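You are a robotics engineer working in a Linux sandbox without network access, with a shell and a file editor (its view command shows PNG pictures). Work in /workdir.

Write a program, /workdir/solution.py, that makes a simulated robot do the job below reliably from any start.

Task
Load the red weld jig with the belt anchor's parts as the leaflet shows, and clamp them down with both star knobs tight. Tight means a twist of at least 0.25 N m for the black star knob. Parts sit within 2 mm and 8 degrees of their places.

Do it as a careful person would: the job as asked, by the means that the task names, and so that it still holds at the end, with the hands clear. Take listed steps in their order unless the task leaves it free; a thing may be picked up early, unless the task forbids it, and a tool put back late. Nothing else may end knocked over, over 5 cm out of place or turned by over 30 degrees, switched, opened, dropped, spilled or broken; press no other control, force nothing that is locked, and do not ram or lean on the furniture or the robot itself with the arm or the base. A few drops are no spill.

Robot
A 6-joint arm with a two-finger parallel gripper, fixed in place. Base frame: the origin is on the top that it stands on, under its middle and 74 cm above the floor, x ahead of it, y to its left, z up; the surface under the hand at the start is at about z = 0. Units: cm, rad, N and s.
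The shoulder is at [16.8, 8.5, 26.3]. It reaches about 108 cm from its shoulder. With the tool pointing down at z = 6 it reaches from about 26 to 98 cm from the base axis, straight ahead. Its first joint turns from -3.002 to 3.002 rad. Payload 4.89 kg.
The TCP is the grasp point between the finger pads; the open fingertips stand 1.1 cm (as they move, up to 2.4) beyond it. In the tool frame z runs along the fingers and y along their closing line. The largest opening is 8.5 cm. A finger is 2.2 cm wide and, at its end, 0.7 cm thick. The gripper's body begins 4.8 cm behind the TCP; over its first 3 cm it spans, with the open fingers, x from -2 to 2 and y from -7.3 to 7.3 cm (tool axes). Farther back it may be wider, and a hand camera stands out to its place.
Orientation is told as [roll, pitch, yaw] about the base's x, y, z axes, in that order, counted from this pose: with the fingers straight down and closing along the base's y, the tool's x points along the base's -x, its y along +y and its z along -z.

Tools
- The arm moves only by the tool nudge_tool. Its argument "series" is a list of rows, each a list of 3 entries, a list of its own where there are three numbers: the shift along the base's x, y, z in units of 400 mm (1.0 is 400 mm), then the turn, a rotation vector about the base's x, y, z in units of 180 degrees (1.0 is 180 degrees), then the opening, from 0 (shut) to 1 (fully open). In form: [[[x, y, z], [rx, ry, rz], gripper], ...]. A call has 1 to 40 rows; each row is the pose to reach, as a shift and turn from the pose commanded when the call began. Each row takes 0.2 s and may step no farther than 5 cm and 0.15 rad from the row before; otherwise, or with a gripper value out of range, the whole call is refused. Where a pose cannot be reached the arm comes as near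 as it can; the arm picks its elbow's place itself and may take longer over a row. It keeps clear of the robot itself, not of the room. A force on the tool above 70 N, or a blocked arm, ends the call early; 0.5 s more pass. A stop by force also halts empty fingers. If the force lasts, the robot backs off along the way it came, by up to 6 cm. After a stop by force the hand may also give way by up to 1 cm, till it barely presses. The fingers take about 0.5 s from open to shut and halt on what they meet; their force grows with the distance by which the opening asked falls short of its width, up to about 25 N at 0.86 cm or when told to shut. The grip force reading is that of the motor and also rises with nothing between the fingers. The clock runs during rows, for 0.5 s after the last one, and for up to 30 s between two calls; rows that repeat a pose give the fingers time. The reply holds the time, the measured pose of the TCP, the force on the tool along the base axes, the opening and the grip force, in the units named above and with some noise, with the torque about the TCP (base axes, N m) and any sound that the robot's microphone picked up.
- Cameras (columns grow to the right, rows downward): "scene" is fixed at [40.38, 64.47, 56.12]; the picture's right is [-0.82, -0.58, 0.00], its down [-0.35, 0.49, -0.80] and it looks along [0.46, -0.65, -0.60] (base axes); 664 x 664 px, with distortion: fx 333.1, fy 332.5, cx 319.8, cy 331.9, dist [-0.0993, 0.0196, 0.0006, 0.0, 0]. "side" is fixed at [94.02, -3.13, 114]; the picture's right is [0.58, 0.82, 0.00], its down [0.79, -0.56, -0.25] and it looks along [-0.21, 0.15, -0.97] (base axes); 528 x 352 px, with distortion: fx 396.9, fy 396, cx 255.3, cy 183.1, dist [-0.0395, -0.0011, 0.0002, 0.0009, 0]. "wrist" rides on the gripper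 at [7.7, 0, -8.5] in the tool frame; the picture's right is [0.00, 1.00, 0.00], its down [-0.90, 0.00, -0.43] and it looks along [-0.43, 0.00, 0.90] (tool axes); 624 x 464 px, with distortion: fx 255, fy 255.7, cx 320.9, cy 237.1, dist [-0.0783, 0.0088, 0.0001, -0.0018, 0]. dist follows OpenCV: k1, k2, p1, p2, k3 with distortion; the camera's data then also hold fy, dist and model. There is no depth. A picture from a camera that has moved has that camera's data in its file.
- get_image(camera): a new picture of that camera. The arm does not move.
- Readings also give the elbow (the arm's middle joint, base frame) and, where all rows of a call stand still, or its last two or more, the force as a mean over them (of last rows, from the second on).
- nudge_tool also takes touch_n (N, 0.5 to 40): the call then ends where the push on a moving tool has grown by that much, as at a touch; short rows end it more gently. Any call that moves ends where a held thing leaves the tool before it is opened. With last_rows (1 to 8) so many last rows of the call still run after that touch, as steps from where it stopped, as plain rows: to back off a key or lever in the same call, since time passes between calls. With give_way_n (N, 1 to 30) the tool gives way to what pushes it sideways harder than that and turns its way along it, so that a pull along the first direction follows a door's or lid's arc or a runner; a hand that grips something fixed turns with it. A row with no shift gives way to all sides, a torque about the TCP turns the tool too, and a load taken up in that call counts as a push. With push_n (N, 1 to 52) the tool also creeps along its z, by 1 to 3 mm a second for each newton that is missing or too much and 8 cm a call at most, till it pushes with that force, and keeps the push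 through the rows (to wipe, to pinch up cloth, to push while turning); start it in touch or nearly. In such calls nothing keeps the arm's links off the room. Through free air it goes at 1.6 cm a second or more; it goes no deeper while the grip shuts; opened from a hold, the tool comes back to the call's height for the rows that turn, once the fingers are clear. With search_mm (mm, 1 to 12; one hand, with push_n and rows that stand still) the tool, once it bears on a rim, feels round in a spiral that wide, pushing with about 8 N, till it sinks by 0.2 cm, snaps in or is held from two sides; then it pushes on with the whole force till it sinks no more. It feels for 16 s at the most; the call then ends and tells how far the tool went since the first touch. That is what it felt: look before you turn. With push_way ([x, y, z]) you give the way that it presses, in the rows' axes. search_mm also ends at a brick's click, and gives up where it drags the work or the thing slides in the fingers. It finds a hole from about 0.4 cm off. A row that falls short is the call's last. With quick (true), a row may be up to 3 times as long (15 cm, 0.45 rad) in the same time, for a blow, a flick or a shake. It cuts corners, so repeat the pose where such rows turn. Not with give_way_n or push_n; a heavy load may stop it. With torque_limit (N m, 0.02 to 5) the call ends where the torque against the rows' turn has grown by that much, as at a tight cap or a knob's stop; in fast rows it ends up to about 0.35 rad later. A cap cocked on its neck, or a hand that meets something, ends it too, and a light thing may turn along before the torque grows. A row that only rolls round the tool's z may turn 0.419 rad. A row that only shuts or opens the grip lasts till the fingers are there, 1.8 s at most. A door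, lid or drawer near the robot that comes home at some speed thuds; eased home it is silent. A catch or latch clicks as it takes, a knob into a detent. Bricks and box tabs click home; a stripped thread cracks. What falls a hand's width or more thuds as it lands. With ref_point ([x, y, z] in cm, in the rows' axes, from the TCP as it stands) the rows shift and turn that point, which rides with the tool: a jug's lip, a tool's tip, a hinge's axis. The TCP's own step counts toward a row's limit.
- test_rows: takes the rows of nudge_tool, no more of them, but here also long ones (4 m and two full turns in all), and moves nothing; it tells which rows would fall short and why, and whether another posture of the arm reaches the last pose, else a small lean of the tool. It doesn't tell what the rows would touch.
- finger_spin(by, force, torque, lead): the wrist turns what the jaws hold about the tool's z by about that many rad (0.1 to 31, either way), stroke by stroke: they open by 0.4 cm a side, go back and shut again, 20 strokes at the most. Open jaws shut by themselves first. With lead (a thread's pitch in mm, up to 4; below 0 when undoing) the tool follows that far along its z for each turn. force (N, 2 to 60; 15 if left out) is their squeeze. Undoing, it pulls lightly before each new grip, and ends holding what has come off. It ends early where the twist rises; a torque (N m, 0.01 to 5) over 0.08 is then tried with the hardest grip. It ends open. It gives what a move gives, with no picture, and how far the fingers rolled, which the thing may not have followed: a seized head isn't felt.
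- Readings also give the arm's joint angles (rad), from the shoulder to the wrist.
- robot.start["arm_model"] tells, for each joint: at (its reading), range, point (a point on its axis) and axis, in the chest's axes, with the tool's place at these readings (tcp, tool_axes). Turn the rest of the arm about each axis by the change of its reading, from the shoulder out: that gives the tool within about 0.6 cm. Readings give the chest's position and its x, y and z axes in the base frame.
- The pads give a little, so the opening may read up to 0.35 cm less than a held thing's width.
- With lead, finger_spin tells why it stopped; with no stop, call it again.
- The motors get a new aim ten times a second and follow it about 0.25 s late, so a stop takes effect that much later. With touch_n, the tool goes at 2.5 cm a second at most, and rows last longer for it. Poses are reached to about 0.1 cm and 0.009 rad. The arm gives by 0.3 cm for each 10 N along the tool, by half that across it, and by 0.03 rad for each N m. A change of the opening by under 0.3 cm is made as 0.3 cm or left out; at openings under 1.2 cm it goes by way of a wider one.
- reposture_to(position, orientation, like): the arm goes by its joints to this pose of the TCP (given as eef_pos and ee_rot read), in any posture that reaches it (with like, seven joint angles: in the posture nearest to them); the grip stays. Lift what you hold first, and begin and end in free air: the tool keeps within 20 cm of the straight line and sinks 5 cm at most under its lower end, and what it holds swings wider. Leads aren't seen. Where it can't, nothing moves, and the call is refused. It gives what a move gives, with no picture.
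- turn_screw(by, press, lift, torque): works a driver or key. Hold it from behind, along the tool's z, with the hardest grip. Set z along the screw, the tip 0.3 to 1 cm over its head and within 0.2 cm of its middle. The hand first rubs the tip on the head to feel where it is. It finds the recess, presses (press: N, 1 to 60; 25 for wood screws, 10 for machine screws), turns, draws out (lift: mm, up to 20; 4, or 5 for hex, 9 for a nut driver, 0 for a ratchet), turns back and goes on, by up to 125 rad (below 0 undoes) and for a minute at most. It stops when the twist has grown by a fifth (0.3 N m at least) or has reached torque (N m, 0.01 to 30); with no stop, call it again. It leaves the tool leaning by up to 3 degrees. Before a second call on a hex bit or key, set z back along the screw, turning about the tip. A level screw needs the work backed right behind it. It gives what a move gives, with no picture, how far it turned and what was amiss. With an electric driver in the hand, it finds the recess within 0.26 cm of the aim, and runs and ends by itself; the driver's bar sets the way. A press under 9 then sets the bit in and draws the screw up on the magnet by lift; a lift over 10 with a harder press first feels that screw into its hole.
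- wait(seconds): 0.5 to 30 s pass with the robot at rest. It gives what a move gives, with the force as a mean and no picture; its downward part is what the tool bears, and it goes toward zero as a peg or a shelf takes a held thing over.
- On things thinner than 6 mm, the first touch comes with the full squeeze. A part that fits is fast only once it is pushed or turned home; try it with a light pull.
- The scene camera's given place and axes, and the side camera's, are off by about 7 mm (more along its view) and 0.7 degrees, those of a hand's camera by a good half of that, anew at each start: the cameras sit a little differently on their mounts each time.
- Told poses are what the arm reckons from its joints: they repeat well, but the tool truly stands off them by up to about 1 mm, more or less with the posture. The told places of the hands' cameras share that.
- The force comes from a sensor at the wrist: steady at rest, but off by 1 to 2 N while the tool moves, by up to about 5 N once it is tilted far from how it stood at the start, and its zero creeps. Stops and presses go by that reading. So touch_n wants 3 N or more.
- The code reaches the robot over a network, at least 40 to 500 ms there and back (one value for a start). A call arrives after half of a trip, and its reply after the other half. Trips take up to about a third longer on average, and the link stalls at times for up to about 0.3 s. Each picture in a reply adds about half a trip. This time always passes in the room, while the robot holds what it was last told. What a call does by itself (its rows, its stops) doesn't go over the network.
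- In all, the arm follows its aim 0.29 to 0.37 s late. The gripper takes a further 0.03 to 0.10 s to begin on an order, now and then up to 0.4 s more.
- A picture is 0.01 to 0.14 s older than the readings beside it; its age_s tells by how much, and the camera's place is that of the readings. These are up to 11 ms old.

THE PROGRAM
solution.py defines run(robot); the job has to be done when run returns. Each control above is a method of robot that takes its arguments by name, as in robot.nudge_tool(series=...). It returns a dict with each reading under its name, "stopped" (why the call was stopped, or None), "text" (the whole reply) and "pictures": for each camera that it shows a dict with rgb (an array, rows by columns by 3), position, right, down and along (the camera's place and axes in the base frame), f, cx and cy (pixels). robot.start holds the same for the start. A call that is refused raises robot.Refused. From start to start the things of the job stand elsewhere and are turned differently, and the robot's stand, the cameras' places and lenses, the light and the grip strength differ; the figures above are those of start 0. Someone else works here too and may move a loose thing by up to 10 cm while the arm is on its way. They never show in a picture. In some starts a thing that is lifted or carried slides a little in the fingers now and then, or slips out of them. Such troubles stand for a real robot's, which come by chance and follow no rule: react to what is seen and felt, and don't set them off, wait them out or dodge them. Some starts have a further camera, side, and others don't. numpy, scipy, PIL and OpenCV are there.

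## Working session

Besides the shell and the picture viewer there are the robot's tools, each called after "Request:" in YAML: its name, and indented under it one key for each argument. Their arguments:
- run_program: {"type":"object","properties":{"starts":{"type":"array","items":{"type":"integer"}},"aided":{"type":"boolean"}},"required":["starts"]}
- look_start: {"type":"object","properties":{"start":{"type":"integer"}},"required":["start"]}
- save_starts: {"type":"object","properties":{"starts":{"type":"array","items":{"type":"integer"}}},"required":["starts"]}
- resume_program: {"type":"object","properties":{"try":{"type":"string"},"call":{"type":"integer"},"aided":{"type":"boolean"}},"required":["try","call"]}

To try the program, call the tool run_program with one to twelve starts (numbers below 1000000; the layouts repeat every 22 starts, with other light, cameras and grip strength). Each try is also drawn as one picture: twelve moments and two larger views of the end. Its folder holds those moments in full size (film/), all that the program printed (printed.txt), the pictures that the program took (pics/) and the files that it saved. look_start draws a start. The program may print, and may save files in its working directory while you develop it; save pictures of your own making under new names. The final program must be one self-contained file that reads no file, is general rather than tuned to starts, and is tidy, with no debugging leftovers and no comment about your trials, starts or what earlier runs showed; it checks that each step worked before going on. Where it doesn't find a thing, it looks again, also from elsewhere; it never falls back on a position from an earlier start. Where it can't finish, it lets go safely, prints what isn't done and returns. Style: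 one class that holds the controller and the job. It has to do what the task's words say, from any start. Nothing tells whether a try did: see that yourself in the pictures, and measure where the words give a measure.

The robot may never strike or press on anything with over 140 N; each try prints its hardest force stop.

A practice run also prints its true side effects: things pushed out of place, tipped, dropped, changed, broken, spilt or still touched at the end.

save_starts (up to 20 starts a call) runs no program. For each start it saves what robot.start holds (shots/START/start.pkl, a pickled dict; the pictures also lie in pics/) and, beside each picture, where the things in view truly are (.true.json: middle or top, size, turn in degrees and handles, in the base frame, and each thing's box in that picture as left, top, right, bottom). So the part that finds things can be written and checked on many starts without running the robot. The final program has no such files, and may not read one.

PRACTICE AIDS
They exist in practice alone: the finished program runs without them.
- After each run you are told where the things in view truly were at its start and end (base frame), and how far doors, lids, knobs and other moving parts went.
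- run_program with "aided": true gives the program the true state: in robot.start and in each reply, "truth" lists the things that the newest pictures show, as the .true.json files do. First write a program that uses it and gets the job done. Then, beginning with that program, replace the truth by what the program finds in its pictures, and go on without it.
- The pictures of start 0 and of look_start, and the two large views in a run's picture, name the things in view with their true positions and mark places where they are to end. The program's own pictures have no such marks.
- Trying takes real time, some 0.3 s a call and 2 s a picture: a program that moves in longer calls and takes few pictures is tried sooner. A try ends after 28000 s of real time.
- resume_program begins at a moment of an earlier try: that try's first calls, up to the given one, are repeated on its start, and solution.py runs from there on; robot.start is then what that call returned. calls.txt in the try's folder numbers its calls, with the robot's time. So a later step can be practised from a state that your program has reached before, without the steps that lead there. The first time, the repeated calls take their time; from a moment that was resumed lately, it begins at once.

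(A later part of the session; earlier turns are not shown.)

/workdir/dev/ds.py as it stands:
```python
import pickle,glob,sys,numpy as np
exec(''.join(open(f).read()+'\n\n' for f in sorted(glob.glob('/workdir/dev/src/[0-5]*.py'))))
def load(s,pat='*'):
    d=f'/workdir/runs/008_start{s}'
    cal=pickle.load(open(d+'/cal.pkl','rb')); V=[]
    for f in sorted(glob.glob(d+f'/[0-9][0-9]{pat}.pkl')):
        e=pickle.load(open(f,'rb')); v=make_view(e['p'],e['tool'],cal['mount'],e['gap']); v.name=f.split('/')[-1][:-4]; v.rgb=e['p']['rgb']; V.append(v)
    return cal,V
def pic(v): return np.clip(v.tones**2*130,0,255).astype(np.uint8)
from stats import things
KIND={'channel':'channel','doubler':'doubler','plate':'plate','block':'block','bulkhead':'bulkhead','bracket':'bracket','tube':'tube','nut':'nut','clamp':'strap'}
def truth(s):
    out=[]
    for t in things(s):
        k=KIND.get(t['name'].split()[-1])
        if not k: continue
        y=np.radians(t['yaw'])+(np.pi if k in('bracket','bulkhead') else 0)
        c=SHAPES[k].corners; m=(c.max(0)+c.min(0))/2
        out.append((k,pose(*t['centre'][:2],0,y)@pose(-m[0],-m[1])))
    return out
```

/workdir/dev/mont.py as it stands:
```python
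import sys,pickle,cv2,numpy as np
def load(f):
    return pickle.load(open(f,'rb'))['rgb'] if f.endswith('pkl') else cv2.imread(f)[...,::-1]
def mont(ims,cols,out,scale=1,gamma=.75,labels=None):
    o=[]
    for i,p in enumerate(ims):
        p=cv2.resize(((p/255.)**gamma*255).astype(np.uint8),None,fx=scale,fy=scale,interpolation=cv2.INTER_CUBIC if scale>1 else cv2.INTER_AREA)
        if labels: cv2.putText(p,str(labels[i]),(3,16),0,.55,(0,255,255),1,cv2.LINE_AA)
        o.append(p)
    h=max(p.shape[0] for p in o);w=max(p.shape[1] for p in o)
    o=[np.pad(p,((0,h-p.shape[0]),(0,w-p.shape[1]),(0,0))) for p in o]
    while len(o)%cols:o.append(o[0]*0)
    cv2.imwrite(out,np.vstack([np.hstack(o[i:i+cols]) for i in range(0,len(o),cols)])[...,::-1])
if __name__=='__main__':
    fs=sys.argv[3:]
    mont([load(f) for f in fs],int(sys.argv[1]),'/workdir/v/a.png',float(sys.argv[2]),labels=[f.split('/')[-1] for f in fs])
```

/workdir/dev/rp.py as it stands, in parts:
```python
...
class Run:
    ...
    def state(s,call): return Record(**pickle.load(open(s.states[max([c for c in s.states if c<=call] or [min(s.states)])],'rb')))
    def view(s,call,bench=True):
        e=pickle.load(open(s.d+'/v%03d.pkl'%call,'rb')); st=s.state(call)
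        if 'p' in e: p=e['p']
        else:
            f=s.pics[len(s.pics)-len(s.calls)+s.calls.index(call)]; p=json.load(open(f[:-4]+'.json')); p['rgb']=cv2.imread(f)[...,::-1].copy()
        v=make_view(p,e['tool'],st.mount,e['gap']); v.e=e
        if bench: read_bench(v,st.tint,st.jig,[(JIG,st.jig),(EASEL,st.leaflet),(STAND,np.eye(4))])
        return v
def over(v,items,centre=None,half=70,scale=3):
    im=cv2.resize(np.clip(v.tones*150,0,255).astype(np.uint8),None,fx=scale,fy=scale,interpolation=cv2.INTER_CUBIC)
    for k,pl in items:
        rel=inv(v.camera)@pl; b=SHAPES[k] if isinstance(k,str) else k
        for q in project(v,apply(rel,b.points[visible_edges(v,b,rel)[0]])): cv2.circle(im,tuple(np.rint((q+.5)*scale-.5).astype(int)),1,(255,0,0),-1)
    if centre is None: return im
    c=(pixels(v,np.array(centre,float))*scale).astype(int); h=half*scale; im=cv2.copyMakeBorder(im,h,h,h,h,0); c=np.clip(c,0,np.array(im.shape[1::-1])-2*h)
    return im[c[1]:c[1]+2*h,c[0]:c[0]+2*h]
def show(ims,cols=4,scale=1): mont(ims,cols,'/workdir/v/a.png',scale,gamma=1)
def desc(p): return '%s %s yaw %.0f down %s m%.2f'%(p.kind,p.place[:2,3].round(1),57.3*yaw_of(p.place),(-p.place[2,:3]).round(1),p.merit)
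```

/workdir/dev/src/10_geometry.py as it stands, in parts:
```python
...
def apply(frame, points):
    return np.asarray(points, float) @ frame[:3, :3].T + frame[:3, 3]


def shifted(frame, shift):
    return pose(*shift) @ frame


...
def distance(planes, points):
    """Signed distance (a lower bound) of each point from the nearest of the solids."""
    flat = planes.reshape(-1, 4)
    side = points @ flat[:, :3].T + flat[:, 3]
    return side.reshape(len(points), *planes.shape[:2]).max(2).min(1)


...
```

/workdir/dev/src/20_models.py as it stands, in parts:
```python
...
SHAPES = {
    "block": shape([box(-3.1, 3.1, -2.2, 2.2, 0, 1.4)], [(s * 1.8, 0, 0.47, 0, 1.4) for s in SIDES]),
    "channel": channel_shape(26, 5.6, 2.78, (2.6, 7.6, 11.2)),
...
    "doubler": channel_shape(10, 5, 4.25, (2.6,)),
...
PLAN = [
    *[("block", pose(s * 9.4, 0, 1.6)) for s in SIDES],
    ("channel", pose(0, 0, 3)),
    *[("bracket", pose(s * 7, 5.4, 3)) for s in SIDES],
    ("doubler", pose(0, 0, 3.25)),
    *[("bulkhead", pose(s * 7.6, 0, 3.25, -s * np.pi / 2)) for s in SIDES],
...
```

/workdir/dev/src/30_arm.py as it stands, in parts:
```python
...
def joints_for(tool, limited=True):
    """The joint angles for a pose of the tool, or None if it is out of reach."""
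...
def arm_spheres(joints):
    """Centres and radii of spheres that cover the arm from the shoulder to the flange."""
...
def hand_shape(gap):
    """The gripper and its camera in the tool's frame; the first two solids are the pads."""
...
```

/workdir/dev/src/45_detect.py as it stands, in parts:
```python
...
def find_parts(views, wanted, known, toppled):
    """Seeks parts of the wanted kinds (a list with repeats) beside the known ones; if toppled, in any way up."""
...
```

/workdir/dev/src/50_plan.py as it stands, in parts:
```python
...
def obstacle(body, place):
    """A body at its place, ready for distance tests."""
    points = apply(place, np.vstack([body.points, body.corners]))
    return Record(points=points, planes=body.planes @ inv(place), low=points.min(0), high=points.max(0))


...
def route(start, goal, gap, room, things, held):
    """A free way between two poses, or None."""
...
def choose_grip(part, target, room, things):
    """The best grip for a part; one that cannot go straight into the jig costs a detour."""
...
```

```bash
cd /workdir/dev; grep '^\[174' ../runs/013_start11/log.txt | head -1 | cut -c200-; sed -n '236,240p' ../runs/013_start12/calls.txt; grep '^\[12[4-9]' ../runs/013_start13/log.txt | cut -c1-200;  grep '^\[1\(0[4-9]\|1[0-9]\) ' ../runs/013_start11/log.txt | cut -c1-200; cat > t1.py <<'E'
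from rp import *
r=Run('013_start11'); ims=[]
for c in (135,137,139,141,171,173):
    v=r.view(c); ims.append(over(v,[(k,p) for k,p in r.view(143 if c<150 else c).e['loose'] if k=='bracket'],[43,-21.5,1],50))
v=r.view(123); ims.append(over(v,[(k,p) for k,p in v.e['loose'] if k=='bracket'],[31,-15,1],50))
v=r.view(159); ims.append(over(v,[(k,p) for k,p in v.e['loose'] if k=='bracket'],[44,-19,1],50))
show(ims)
E
python3 t1.py
```

```text
: row 16 (row 16: the arm would meet the robot's body; short by 3.0 cm and 0.122 rad)
236 601.7 s get_image
237 603.8 s nudge_tool
238 607.5 s nudge_tool
239 610.0 s nudge_tool
[125 t290 r387]   jig [-0.01 -0.03  0.  ] [ 0.  0. -0.]
[125 t290 r387]   seat doubler [0.02 0.   0.04] yaw 0.2 sup 0.74
[125 t290 r387] LOAD 6 bulkhead
[125 t290 r387]  pick bulkhead [103.08 -18.81] lean 17 w 0.2 skew 0.0 gap 2.0 cost 1.0 direct
[127 t294 r392]   seen bulkhead ('0.76', array([ 0.04, -0.05]), np.float64(0.4))
[127 t294 r392]  picked False gap 3.03 F [1.0, 0.3, 0.6]
[127 t294 r392]  pick bulkhead [103.12 -18.87] lean 17 w 0.2 skew 0.0 gap 2.0 cost 1.1 direct
[129 t296 r395]   seen bulkhead ('0.70', array([-0.03,  0.03]), np.float64(0.3))
[104 t240 r316]   hold bracket sup 0.74 d [ 0.11 -0.01  0.18] [ 0.  -1.5  0.5] gap 0.23
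[104 t240 r316]   jig [-0.01  0.01 -0.02] [0. 0. 0.]
[106 t242 r326]   ! nudge_tool eef_pos: [57.18, 18.15, 8.9] ft_force: [-0.6, 0.4, 1.3] ft_torque: [-0.13, -0.17, 0.01] finger_gap: 0.23 finger_force: 34.9 stopped in row 30: TOUCH
[107 t249 r329]   ! nudge_tool eef_pos: [57.22, 18.11, 8.89] ft_force: [0.0, 0.6, 1.6] ft_torque: [-0.11, -0.01, 0.02] finger_gap: 0.23 finger_force: 35.2 stopped in row 9: TOUCH
[108 t251 r331]   ! nudge_tool eef_pos: [57.23, 18.11, 8.89] ft_force: [-0.7, 0.8, 0.8] ft_torque: [0.01, 0.04, 0.01] finger_gap: 0.23 finger_force: 35.1 stopped in row 9: TOUCH
[109 t254 r336]   ! nudge_tool eef_pos: [57.17, 18.17, 8.9] ft_force: [0.0, -0.1, 1.6] ft_torque: [-0.05, -0.07, 0.01] finger_gap: 0.23 finger_force: 35.6 stopped in row 9: TOUCH
[110 t256 r340]   ! nudge_tool eef_pos: [57.25, 18.09, 8.9] ft_force: [-3.1, 2.3, 1.5] ft_torque: [0.08, -0.07, -0.01] finger_gap: 0.23 finger_force: 35.2 stopped in row 9: TOUCH
[111 t259 r343]   ! nudge_tool eef_pos: [57.08, 18.21, 8.94] ft_force: [0.3, -0.7, 1.0] ft_torque: [-0.01, -0.09, 0.02] finger_gap: 0.23 finger_force: 35.4 stopped in row 9: TOUCH
[112 t261 r347]   ! nudge_tool eef_pos: [57.14, 18.04, 8.94] ft_force: [-0.3, 1.3, 1.0] ft_torque: [-0.04, -0.07, 0.0] finger_gap: 0.23 finger_force: 35.7 stopped in row 10: TOUCH
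[113 t264 r351]   ! nudge_tool eef_pos: [57.24, 18.22, 8.92] ft_force: [-0.7, -0.1, 0.9] ft_torque: [-0.09, -0.09, 0.04] finger_gap: 0.23 finger_force: 35.3 stopped in row 10: TOUCH
[113 t266 r351]   lower False calls 8 left 0.34 aside [ 0.13 -0.06]
[116 t271 r359]   hold bracket sup 0.75 d [ 0.   -0.02  0.25] [ 0.1 -0.1 -0.1] gap 0.23
[116 t271 r359]   jig [-0.01  0.03 -0.02] [0. 0. 0.]
[118 t272 r370]   guarded end F [-1.0, 0.9, 6.0] gap 0.23
[118 t279 r370]   lower True calls 1 left 0.11 aside [-0.01 -0.02]
[118 t279 r370]   let go at [-7.    5.38  3.07] [-0.3 -0.2  0.1] F [-1.0, 0.9, 6.0] gap 1.4
```

View /workdir/v/a.png

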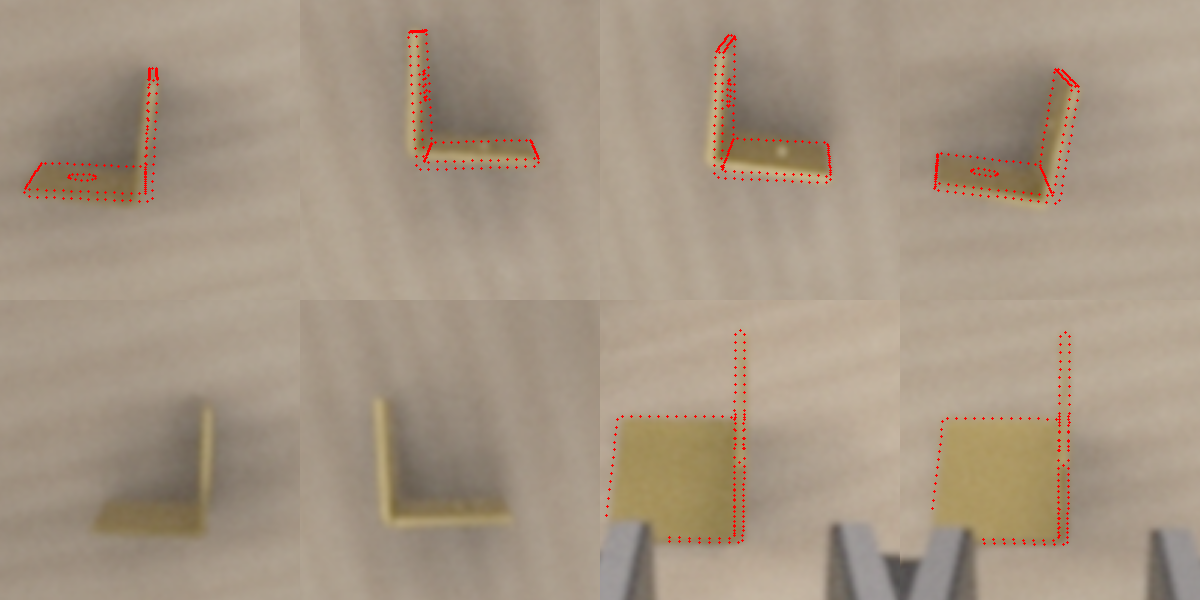

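```bash
cd /workdir/dev; cat > t4.py <<'E'
from rp import *
np.set_printoptions(precision=2,suppress=True,linewidth=200)
r=Run('013_start11'); st=r.state(173); v=r.view(173); tool=v.tool
p=find_parts([r.view(171),v],['bracket'],[Record(kind=k,place=q) for k,q in v.e['loose']],True)[0]; print(desc(p))
th=[obstacle(SHAPES[k],q) for k,q in v.e['loose']+v.e['loaded']]
g=choose_grip(p,st.jig@PLAN[4][1],st.room,th); goal=shifted(p.place@inv(g.hold),g.lift.way*9)
path=route(tool,goal,8.5,st.room,th+[obstacle(SHAPES['bracket'],p.place)],None); print(len(path))
for i,t in enumerate(path[10:20]):
    j=joints_for(t); c,rr=arm_spheres(j); d=distance(st.room.stand.planes,c)-rr; print(i+11,t[:3,3],j,'stand',d[16:].min().round(1),d[16:].argmin()+16, 'hand', (cdist(apply(t,hand_shape(8.5).corners),c[:28])-rr[:28]).min().round(1))
E
python3 t4.py; cat > ../solution.py <<'E'
import numpy as np
def show(o):
    print(' '.join(l for l in o['text'].split('\n') if not l.startswith(('elbow','chest','ft_','finger','joints al'))))
def run(robot):
    show(robot.start)
    for _ in range(3): show(robot.nudge_tool(series=[[[0,0,0],[0,0,0],0.43]]*4))
    show(robot.nudge_tool(series=[[[-.01*k,-.01*k,.02*k],[0,0,0],0.43] for k in (1,2,3,4,5,5,5)]))
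E
```

```text
bracket [ 43.7 -23.8] yaw 118 down [ 1. -0. -0.] m0.33
20
11 [51.73 -9.47  5.28] [-0.5   0.64  2.54  3.7   1.57 -0.03] stand 7.3 28 hand 11.2
12 [50.93 -7.97  5.4 ] [-0.47  0.7   2.58  3.87  1.57  0.09] stand 5.7 28 hand 11.3
13 [49.98 -6.46  5.88] [-0.45  0.76  2.63  4.04  1.57  0.22] stand 4.6 28 hand 11.5
14 [48.91 -4.96  6.71] [-0.43  0.82  2.67  4.2   1.57  0.34] stand 4.0 28 hand 11.7
15 [47.73 -3.48  7.89] [-0.41  0.88  2.71  4.37  1.57  0.46] stand 3.7 28 hand 11.6
16 [46.38 -6.25  8.03] [-0.41  0.88  2.71  4.37  1.7   0.46] stand 3.7 28 hand 10.4
17 [44.79 -8.88  8.45] [-0.41  0.88  2.71  4.37  1.83  0.46] stand 3.7 28 hand 9.1
18 [ 43.   -11.3    9.14] [-0.41  0.88  2.71  4.37  1.95  0.46] stand 3.7 28 hand 7.8
19 [ 41.03 -13.49  10.1 ] [-0.41  0.88  2.71  4.37  2.08  0.46] stand 3.7 28 hand 6.5
20 [ 41.03 -13.49  10.1 ] [-0.41  0.88  2.71  4.37  2.08  0.46] stand 3.7 28 hand 6.5
```

Request:
resume_program:
  try: "013_start12"
  call: 238

```text
start 12: the program ran to its end; ended at 615 s after 4 calls; force stops 0; side effects: none; picture: runs/014_start12/film.png
truly, at the start (base frame, cm): long channel middle [72.0, 11.3, 1.4], turned 48.0 degrees; deep doubler middle [43.6, 24.4, 2.1], turned 49.0 degrees; shallow closing plate middle [76.4, 71.5, 0.7], turned -23.0 degrees; copper backing block middle [27.3, 18.1, 0.7], turned -108.0 degrees; black bulkhead middle [56.0, -1.5, 2.0], turned 43.0 degrees; gold angle bracket middle [36.3, 5.5, 2.0], turned 91.0 degrees; crush tube middle [31.7, -5.9, 2.0], turned -16.0 degrees; square weld nut middle [47.7, 1.9, 0.5], turned -144.0 degrees; square weld nut middle [60.7, -4.1, 0.5], turned -91.0 degrees; yellow strap clamp middle [40.1, -13.2, 0.7], turned 76.0 degrees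; copper backing block middle [52.1, 33.1, 0.7], turned 33.0 degrees; black bulkhead middle [80.1, 44.6, 2.0], turned 31.0 degrees; gold angle bracket middle [73.0, 49.5, 2.0], turned -15.0 degrees; crush tube middle [59.5, 41.7, 2.0], turned -170.0 degrees; square weld nut middle [82.3, 54.8, 0.5], turned -139.0 degrees; square weld nut middle [88.8, 39.4, 0.5], turned -11.0 degrees
truly, at the end (base frame, cm): long channel middle [60.5, 24.4, 4.4], turned 45.0 degrees; deep doubler middle [60.5, 24.4, 5.4], turned -135.0 degrees; shallow closing plate middle [76.4, 71.5, 0.7], turned -23.0 degrees; copper backing block middle [53.9, 17.7, 2.3], turned 45.0 degrees; black bulkhead middle [65.9, 29.7, 5.2], turned 135.0 degrees; gold angle bracket middle [52.0, 23.0, 5.0], turned -135.0 degrees; crush tube middle [62.4, 26.2, 5.5], turned -177.0 degrees; square weld nut middle [52.5, 16.5, 3.7], turned -135.0 degrees; square weld nut middle [68.5, 32.2, 3.7], turned -135.0 degrees; yellow strap clamp middle [40.1, -13.2, 0.7], turned 76.0 degrees; copper backing block middle [67.2, 31.0, 2.3], turned -135.0 degrees; black bulkhead middle [55.1, 19.0, 5.2], turned -46.0 degrees; gold angle bracket middle [61.9, 32.9, 5.0], turned -135.0 degrees; crush tube middle [58.7, 22.5, 5.5], turned -111.0 degrees; square weld nut middle [61.7, 33.1, 3.7], turned -45.0 degrees; square weld nut middle [51.8, 23.2, 3.7], turned -45.0 degrees
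t: 607.5 eef_pos: [74.87, 69.23, 3.75] ee_rot: [0.0, -0.424, 0.211] joint angles: [0.698, 1.391, 0.0, 0.489, 2.257, 1.765, 0.45] the upper arm leant on something, up to 52 N hardest press of base, trunk or arm so far: 52 N
t: 609.3 eef_pos: [74.88, 69.22, 3.74] ee_rot: [0.0, -0.424, 0.211] mean force: [0.16, 0.24, 0.03] joint angles: [0.698, 1.391, 0.0, 0.489, 2.258, 1.765, 0.45] the upper arm leant on something, up to 52 N hardest press of base, trunk or arm so far: 52 N
t: 611.0 eef_pos: [74.88, 69.21, 3.74] ee_rot: [0.0, -0.424, 0.211] mean force: [0.16, 0.2, 0.01] joint angles: [0.698, 1.391, 0.0, 0.489, 2.258, 1.765, 0.45] the upper arm leant on something, up to 52 N hardest press of base, trunk or arm so far: 52 N
t: 612.8 eef_pos: [74.88, 69.21, 3.74] ee_rot: [0.0, -0.424, 0.211] mean force: [0.15, 0.18, 0.04] joint angles: [0.698, 1.391, 0.0, 0.489, 2.258, 1.765, 0.45] the upper arm leant on something, up to 52 N hardest press of base, trunk or arm so far: 52 N
t: 615.1 eef_pos: [72.84, 67.12, 7.14] ee_rot: [-0.004, -0.419, 0.211] mean force: [0.18, 0.29, -0.1] joint angles: [0.695, 1.23, 0.0, 0.73, 2.335, 1.765, 0.447] the upper arm leant on something, up to 52 N hardest press of base, trunk or arm so far: 52 N
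```

```bash
cd /workdir; ls; ls dev dev/src; wc -l dev/src/*; cat dev/build.sh; cat dev/src/00_head.py dev/src/10_geometry.py dev/src/20_models.py
```

```text
__pycache__
dev
pics
runs
shots
solution.py
start0
v
dev:
ba.py
base.py
build.sh
col.py
collect.py
crop.py
d7.py
det.py
det2.py
det3.py
draw.py
ds.py
e1.txt
e2.txt
fitdims.py
fitjig.py
fitknob.py
fitparts.py
he7.npy
he7b.npy
leaf.py
leaf2.py
leaf3.py
mont.py
mos.py
o1.txt
o2.txt
plan0.py
plan1.py
recal.py
res.py
rp.py
slab.py
sm.py
src
stats.py
t1.py
t2.py
t3.py
t4.py
t5.py
t6.py
top1.py
util.py
worlds

dev/src:
00_head.py
10_geometry.py
20_models.py
30_arm.py
40_vision.py
45_detect.py
50_plan.py
60_job.py
90_debug.py
   12 dev/src/00_head.py
  144 dev/src/10_geometry.py
  168 dev/src/20_models.py
   89 dev/src/30_arm.py
  202 dev/src/40_vision.py
  241 dev/src/45_detect.py
  305 dev/src/50_plan.py
  369 dev/src/60_job.py
   78 dev/src/90_debug.py
 1608 total
#!/bin/bash
# build.sh [resume pickle]
cd /workdir/dev
(for f in src/[0-6]*.py; do cat $f; echo; echo; done; echo "RESUME = '$1'"; cat src/90_debug.py) > ../solution.py
python3 -m py_compile ../solution.py
"""Loads the red weld jig with the belt anchor's parts and clamps them down with the star knobs."""
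from functools import lru_cache
from itertools import islice, product
from types import SimpleNamespace as Record

import cv2
import numpy as np
from numpy.linalg import inv, norm
from scipy.spatial.distance import cdist
from scipy.spatial.transform import Rotation

UP = np.array([0.0, 0.0, 1.0])
# ----------------------------------------------------------------------------------------------
# Poses and solids (cm, rad; a pose is a 4 x 4 matrix)
# ----------------------------------------------------------------------------------------------

def pose(x=0.0, y=0.0, z=0.0, yaw=0.0):
    c, s = np.cos(yaw), np.sin(yaw)
    return np.array([[c, -s, 0, x], [s, c, 0, y], [0, 0, 1, z], [0, 0, 0, 1.0]])


def twist(vector):
    """The pose with shift vector[:3] and rotation vector vector[3:]."""
    frame = np.eye(4)
    frame[:3, :3] = cv2.Rodrigues(np.array(vector[3:], float))[0]
    frame[:3, 3] = vector[:3]
    return frame


def tilt(about_x=0.0, about_y=0.0):
    return twist([0, 0, 0, about_x, 0, 0]) @ twist([0, 0, 0, 0, about_y, 0])


def rotation_vector(frame):
    return Rotation.from_matrix(frame[:3, :3]).as_rotvec()


def apply(frame, points):
    return np.asarray(points, float) @ frame[:3, :3].T + frame[:3, 3]


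def shifted(frame, shift):
    return pose(*shift) @ frame


def yaw_of(frame):
    return np.arctan2(frame[1, 0], frame[0, 0])


def wrap(angle, period=2 * np.pi):
    return (angle + period / 2) % period - period / 2


def unit(vectors):
    return vectors / np.maximum(np.linalg.norm(vectors, axis=-1, keepdims=True), 1e-9)


def loft(first, second):
    """The convex solid between two like polygons: its corners, faces and edges."""
    n = len(first)
    corners = np.array([*first, *second], float)
    faces = [[i, (i + 1) % n, (i + 1) % n + n, i + n] for i in range(n)]
    faces += [list(range(n)), list(range(n, 2 * n))]
    planes = []
    for face in faces:
        ring = corners[face]
        normal = unit(np.cross(ring, np.roll(ring, -1, 0)).sum(0))
        normal *= np.sign(normal @ (ring.mean(0) - corners.mean(0)))
        planes.append([*normal, -normal @ ring.mean(0)])
    edges = []
    for i in range(n):
        j = (i + 1) % n
        edges += [(i, j, i, n), (i + n, j + n, i, n + 1), (j, j + n, i, j)]
    return Record(corners=corners, faces=faces, planes=np.array(planes), edges=edges)


def prism(outline, z0, z1):
    return loft([(x, y, z0) for x, y in outline], [(x, y, z1) for x, y in outline])


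def bar(profile, x0, x1):
    return loft([(x0, y, z) for y, z in profile], [(x1, y, z) for y, z in profile])


def box(x0, x1, y0, y1, z0, z1):
    return prism([(x0, y0), (x1, y0), (x1, y1), (x0, y1)], z0, z1)


def rod(x, y, radius, z0, z1, top_radius=None, sides=16):
    angles = np.arange(sides) * 2 * np.pi / sides
    return loft(*[[(x + r * np.cos(a), y + r * np.sin(a), z) for a in angles]
                  for r, z in ((radius, z0), (top_radius or radius, z1))])


def stack_planes(solids):
    """The solids' planes as one array; short lists are filled up by repeating."""
    most = max(len(solid.planes) for solid in solids)
    return np.array([np.resize(solid.planes, (most, 4)) for solid in solids])


def distance(planes, points):
    """Signed distance (a lower bound) of each point from the nearest of the solids."""
    flat = planes.reshape(-1, 4)
    side = points @ flat[:, :3].T + flat[:, 3]
    return side.reshape(len(points), *planes.shape[:2]).max(2).min(1)


def hidden(planes, points, eye):
    """Which of the points one of the solids hides from the eye."""
    flat = planes.reshape(-1, 4).astype(np.float32)
    size = (len(points), *planes.shape[:2])
    start = (points.astype(np.float32) @ flat[:, :3].T + flat[:, 3]).reshape(size)
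    end = (flat[:, :3] @ eye + flat[:, 3]).astype(np.float32).reshape(size[1:])
    with np.errstate(divide="ignore", invalid="ignore"):
        crossing = start / (start - end)
    enter = np.where(start > 0, np.where(end > 0, 2, crossing), 0).max(2)
    leave = np.where((start <= 0) & (end > 0), crossing, 1).min(2)
    return (enter < leave).any(1)


def shape(solids, holes=(), step=0.3):
    """A rigid body of solids with upright holes (x, y, radius, z0, z1), sampled along its edges."""
    planes = stack_planes(solids)
    rows = []
    for solid in solids:
        for i, j, left, right in solid.edges:
            a, b = solid.corners[i], solid.corners[j]
            count = int(np.linalg.norm(b - a) / step + 0.63)
            rows += [(a + (b - a) * (k + 0.5) / count, unit(b - a), solid.planes[left, :3],
                      solid.planes[right, :3]) for k in range(count)]
    points, _, one, two = np.array(rows).transpose(1, 0, 2)
    bend = (one * two).sum(1, keepdims=True)
    over_one, over_two = unit(one * bend - two), unit(two * bend - one)
    buried = [distance(planes, points + 0.02 * way) < 0
              for way in (one + over_one, two + over_two, one + two)]
    seam = np.where(buried[2], buried[0] & buried[1], buried[0] | buried[1])
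    rows = [row for row, drop in zip(rows, seam) if not drop]
    lifts = [unit(row[2] + row[3]) for row in rows]
    concave = (buried[2] & ~seam)[~seam]
    for k in np.nonzero(concave)[0]:
        point, tangent, one, two = rows[k]
        if distance(planes, (point + 0.02 * (one - two))[None])[0] < 0:
            one, two = two, one
        rows[k], lifts[k] = (point, tangent, one, one + 1e-3 * two), unit(one - two)
    sharp = [c or row[2] @ row[3] < 0.9 for row, c in zip(rows, concave)]
    for x, y, radius, z0, z1 in holes:
        for angle in np.arange(14) * np.pi / 7:
            out = np.array([np.cos(angle), np.sin(angle), 0])
            for z, up in ((z1, UP), (z0, -UP)):
                rows.append((np.array([x, y, z]) + radius * out, np.cross(UP, out), up, -out))
                lifts.append(up)
                sharp.append(True)
    points, tangents, one, two = np.array(rows).transpose(1, 0, 2)
    return Record(solids=solids, holes=holes, planes=planes, points=points, tangents=tangents,
                  one=one, two=two, lifted=points + 0.03 * np.array(lifts), sharp=np.array(sharp),
                  corners=np.vstack([solid.corners for solid in solids]))
# ----------------------------------------------------------------------------------------------
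# The jig, the parts and the leaflet's plan (the jig's x runs along the channel, y to the back)
# ----------------------------------------------------------------------------------------------

SHEET = 0.25
BORE = 0.5
SIDES = (-1, 1)


def pin(x, y, z0, z1, radius=0.45):
    return [rod(x, y, radius, z0, z1 - 0.65), rod(x, y, radius, z1 - 0.65, z1, 0.16)]


def jig_shape():
    solids = [box(-15, 15, -10, 8.8, 0, 1.6), box(-4.4, 4.4, -2, 2, 1.6, 3),
              box(-4.8, 4.8, -9.1, -6.9, 1.6, 1.63)]
    for s in SIDES:
        solids += [box(s * 5.2, s * 8.8, 3.2, 7, 1.6, 3), box(s * 8.3, s * 10.5, -9.1, -7.1, 1.6, 5.8),
                   *pin(s * 2.6, 0, 3, 9), *pin(s * 7.6, 0, 1.6, 4.7), *pin(s * 11.2, 0, 1.6, 5.05),
                   *pin(s * 7, 5.4, 3, 5.05), rod(s * 9.4, -5.5, 0.39, 1.6, 8.15),
                   rod(s * 9.4, -8, 0.28, 5.8, 7.2),
                   rod(s * 13.6, -8.6, 0.61, 1.6, 1.75), rod(s * 13.6, 7.4, 0.61, 1.6, 1.75)]
    return shape(solids, step=0.5)


def channel_shape(length, width, height, holes):
    x, y = length / 2, width / 2
    walls = [box(-x, x, s * y, s * (y - SHEET), SHEET, height) for s in SIDES]
    return shape([box(-x, x, -y, y, 0, SHEET), *walls],
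                 [(s * at, 0, BORE, 0, SHEET) for at in holes for s in SIDES])


def angle_shape(width, back, front):
    x = width / 2
    return shape([box(-x, x, back, front, 0, SHEET), box(-x, x, back, back + SHEET, SHEET, 4.04)],
                 [(0, 0, BORE, 0, SHEET)])


def knob_shape():
    lobe = [(0, 0, 0), (1.26, -0.73, 0), (2.03, -0.19, 0), (2.03, 0.19, 0), (1.26, 0.73, 0)]
    lobes = [prism(apply(pose(yaw=k * np.pi / 3), lobe)[:, :2], 1.3, 2.5) for k in range(6)]
    return shape([rod(0, 0, 0.9, 0, 1.3), *lobes])


JIG = jig_shape()
BENCH = box(-70, 70, -24.5, 50.5, -0.01, 0)
LEAFLET = shape([bar([(0, 0.1), (15.9, 25.5), (16.03, 25.42), (0.13, 0.02)], -20.7, 20.7)], step=1)
EASEL = shape([bar([(-0.3, 0), (15.6, 25.8), (16.6, 25.8), (22, 0)], -21, 21)], step=1)
STAND = shape([box(-21, 15.1, -21.5, 13, 6.8, 10.3), rod(0, 0, 14, 0, 6.8), rod(6, 0, 7.7, 10.3, 34)], step=1)
SHAPES = {
    "block": shape([box(-3.1, 3.1, -2.2, 2.2, 0, 1.4)], [(s * 1.8, 0, 0.47, 0, 1.4) for s in SIDES]),
    "channel": channel_shape(26, 5.6, 2.78, (2.6, 7.6, 11.2)),
    "bracket": angle_shape(4.36, -2.55, 1.78),
    "doubler": channel_shape(10, 5, 4.25, (2.6,)),
    "bulkhead": angle_shape(4.86, -1.4, 1.385),
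    "tube": shape([rod(0, 0, 1, 0, 4)], [(0, 0, 0.46, 0, 4)]),
    "nut": shape([box(-0.93, 0.93, -0.93, 0.93, 0, 0.9)], [(0, 0, 0.47, 0, 0.9)], step=0.2),
    "plate": channel_shape(10, 5, 1.45, (2.6,)),
    "strap": shape([bar([(-3.5, 0), (3.6, 0), (3.6, 0.55), (1.7, 1.38), (-3.5, 1.38)], -1.1, 1.1)],
                   [(0, 0, 0.43, 0, 1.38), (0, -2.5, 0.32, 0, 1.38)]),
    "knob": knob_shape(),
}
TUBE_TOP = shape([rod(0, 0, 1, 3.9, 4)])
COLOURS = {"block": "copper", "bracket": "yellow", "strap": "yellow", "channel": "steel",
           "doubler": "steel", "plate": "steel", "tube": "steel", "bulkhead": "black", "nut": "black",
           "knob": "black"}
REPEATS = {"block": 2, "channel": 2, "doubler": 2, "plate": 2, "nut": 4, "knob": 6, "tube": 24,
           "bracket": 1, "bulkhead": 1, "strap": 1}
PEGBOARD = shape([box(-74, 74, 49.5, 56, 0, 95)], step=8)
POLE = shape([rod(-14, -14.5, 4.5, 10.3, 120, sides=8)], step=3)

# The leaflet's steps in their order: each part with its place in the jig.
PLAN = [
    *[("block", pose(s * 9.4, 0, 1.6)) for s in SIDES],
    ("channel", pose(0, 0, 3)),
    *[("bracket", pose(s * 7, 5.4, 3)) for s in SIDES],
    ("doubler", pose(0, 0, 3.25)),
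    *[("bulkhead", pose(s * 7.6, 0, 3.25, -s * np.pi / 2)) for s in SIDES],
    *[("tube", pose(s * 2.6, 0, 3.5)) for s in SIDES],
    *[("nut", pose(s * x, y, 3.25)) for x, y in ((11.2, 0), (7, 5.4)) for s in SIDES],
    ("plate", pose(0, 0, 7.5)),
    *[("strap", pose(s * 9.4, -5.5, 5.8)) for s in SIDES],
    *[("knob", pose(s * 9.4, -5.5, 7.2)) for s in SIDES],
]
# Heights in the jig at which a part on its way down meets a pin's tip or an edge.
ENTRIES = {"block": (5.05, 4.7), "channel": (9, 5.05), "bracket": (5.8, 5.05), "doubler": (9, 5.8),
           "bulkhead": (5.8, 4.7), "tube": (9,), "nut": (5.05,), "plate": (9,), "strap": (8.15, 7.2),
           "knob": (8.15,)}


def pinch(line, middle, width, depths=(2.2,), slides=(), skew=0.0, cost=0.0):
    """Two faces to hold a part by: their normal, the point between them and their distance.

    depths (below the part's top) and slides (along the faces) tell where the pads may go; skew is
    how far askew the fingers may close and still turn the part square to them.
    """
    return Record(line=np.array(line, float), middle=np.array(middle, float), width=width, depths=depths,
                  slides=(0, *slides), skew=skew, cost=cost)


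def heading(yaw):
    return np.array([np.cos(yaw), np.sin(yaw), 0])


def channel_pinches(width, height, depths, slides):
    walls = [pinch(Y, (0, s * (width - SHEET) / 2, height / 2), SHEET, (min(height - 0.5, 2.2),), slides, 1.0, 1.0)
             for s in SIDES]
    return [pinch(Y, (0, 0, height / 2), width, depths, slides, 0.6), *walls, pinch(Z, (0, 0, height / 2), height)]


def angle_pinches(width, back, front, depths):
    return [pinch(Y, (0, back + SHEET / 2, 2), SHEET, depths, (1.3,), 1.0),
            pinch(Z, (0, (back + front) / 2, SHEET / 2), SHEET, skew=1.0),
            pinch(X, (0, back + 0.3, 0.3), width, (1.5, 3.0), cost=3.0)]


X, Y, Z = np.eye(3)
PINCHES = {
    "block": [pinch(Y, (0, 0, 0.7), 4.4, (1.15,), (1,), 0.6), pinch(X, (0, 0, 0.7), 6.2, (1.15,), (1,), 0.6, 0.2),
              pinch(Z, (0, 0, 0.7), 1.4, skew=1.0)],
    "channel": channel_pinches(5.6, 2.78, (2.0, 1.0), ()),
    "bracket": angle_pinches(4.4, -2.55, 1.8, (1.0, 2.2)),
    "doubler": channel_pinches(5.0, 4.25, (1.4, 2.5), (2,)),
    "bulkhead": angle_pinches(4.9, -1.4, 1.4, (2.0, 1.2)),
    "tube": [pinch(heading(k * np.pi / 12), (0, 0, 2), 2.0, (1.9,)) for k in range(12)],
    "nut": [pinch(line, (0, 0, 0.45), 1.86, (0.7,), (0.5,), 0.8) for line in (X, Y)],
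    "plate": channel_pinches(5.0, 1.45, (1.15,), (2,)),
    "strap": [pinch(X, (0, -0.4, 0.7), 2.2, (1.1,), (1.5,), 1.0), pinch(Y, (0, 0.05, 0.5), 7.1, (1.2,), (), 0.2, 1.5),
              pinch(Z, (0, -0.8, 0.69), 1.38, skew=1.0)],
    "knob": [*[pinch(heading((k + 0.5) * np.pi / 3), (0, 0, 1.9), 3.7, (1.5,), (), 0.6) for k in range(3)],
             *[pinch(heading(k * np.pi / 3), (0, 0, 1.9), 4.06, (1.5,), cost=4.0) for k in range(3)]],
}
# How a toppled part can lie: its own direction that points down, and the turns it takes to right it.
TOPPLES = {
    "block": [(X, 1), (Y, 1)],
    "tube": [(X, 1)],
    "nut": [(X, 1)],
    "strap": [(X, 1), (-X, 1), (-Y, 1), (Z, 2)],
    "bracket": [(X, 1), (-X, 1), (-Y, 2), (unit(3.75 * Y + 4.1 * Z), 3)],
    "bulkhead": [(X, 1), (-X, 1), (-Y, 2), (unit(3.75 * Y + 2.55 * Z), 3)],
    "knob": [(unit(1.3 * Y - 0.95 * Z), 1), (Y, 1), (Z, 2)],
    **{kind: [(X, 1), (Y, 2), (Z, 2)] for kind in ("channel", "doubler", "plate")},
}
REVERSIBLE = ("block", "tube", "nut")


def grounded(kind, place):
    """The part's pose, turned as given, with its middle over the origin and its lowest point at z = 0."""
    corners = apply(place, SHAPES[kind].corners)
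    return shifted(place, -np.array([*(corners.min(0) + corners.max(0))[:2] / 2, corners[:, 2].min()]))


def lying(kind, down):
    """The pose in which the part rests with this direction of its own pointing down."""
    axis = np.cross(down, -UP) if abs(down[2]) < 0.99 else X
    return grounded(kind, twist([0, 0, 0, *unit(axis) * np.arccos(-down[2])]))


@lru_cache(maxsize=None)
def rests(kind):
    """Every way the part can lie, as (its direction that points down, turns from upright)."""
    yaws = np.arange(REPEATS[kind]) * 2 * np.pi / REPEATS[kind]
    return [(-Z, 0), *[(Z, 0)] * (kind in REVERSIBLE),
            *[(apply(pose(yaw=yaw), down), count) for down, count in TOPPLES[kind] for yaw in yaws]]


def turns_to_right(kind, place):
    return max(rests(kind), key=lambda rest: -rest[0] @ place[2, :3])[1]
```

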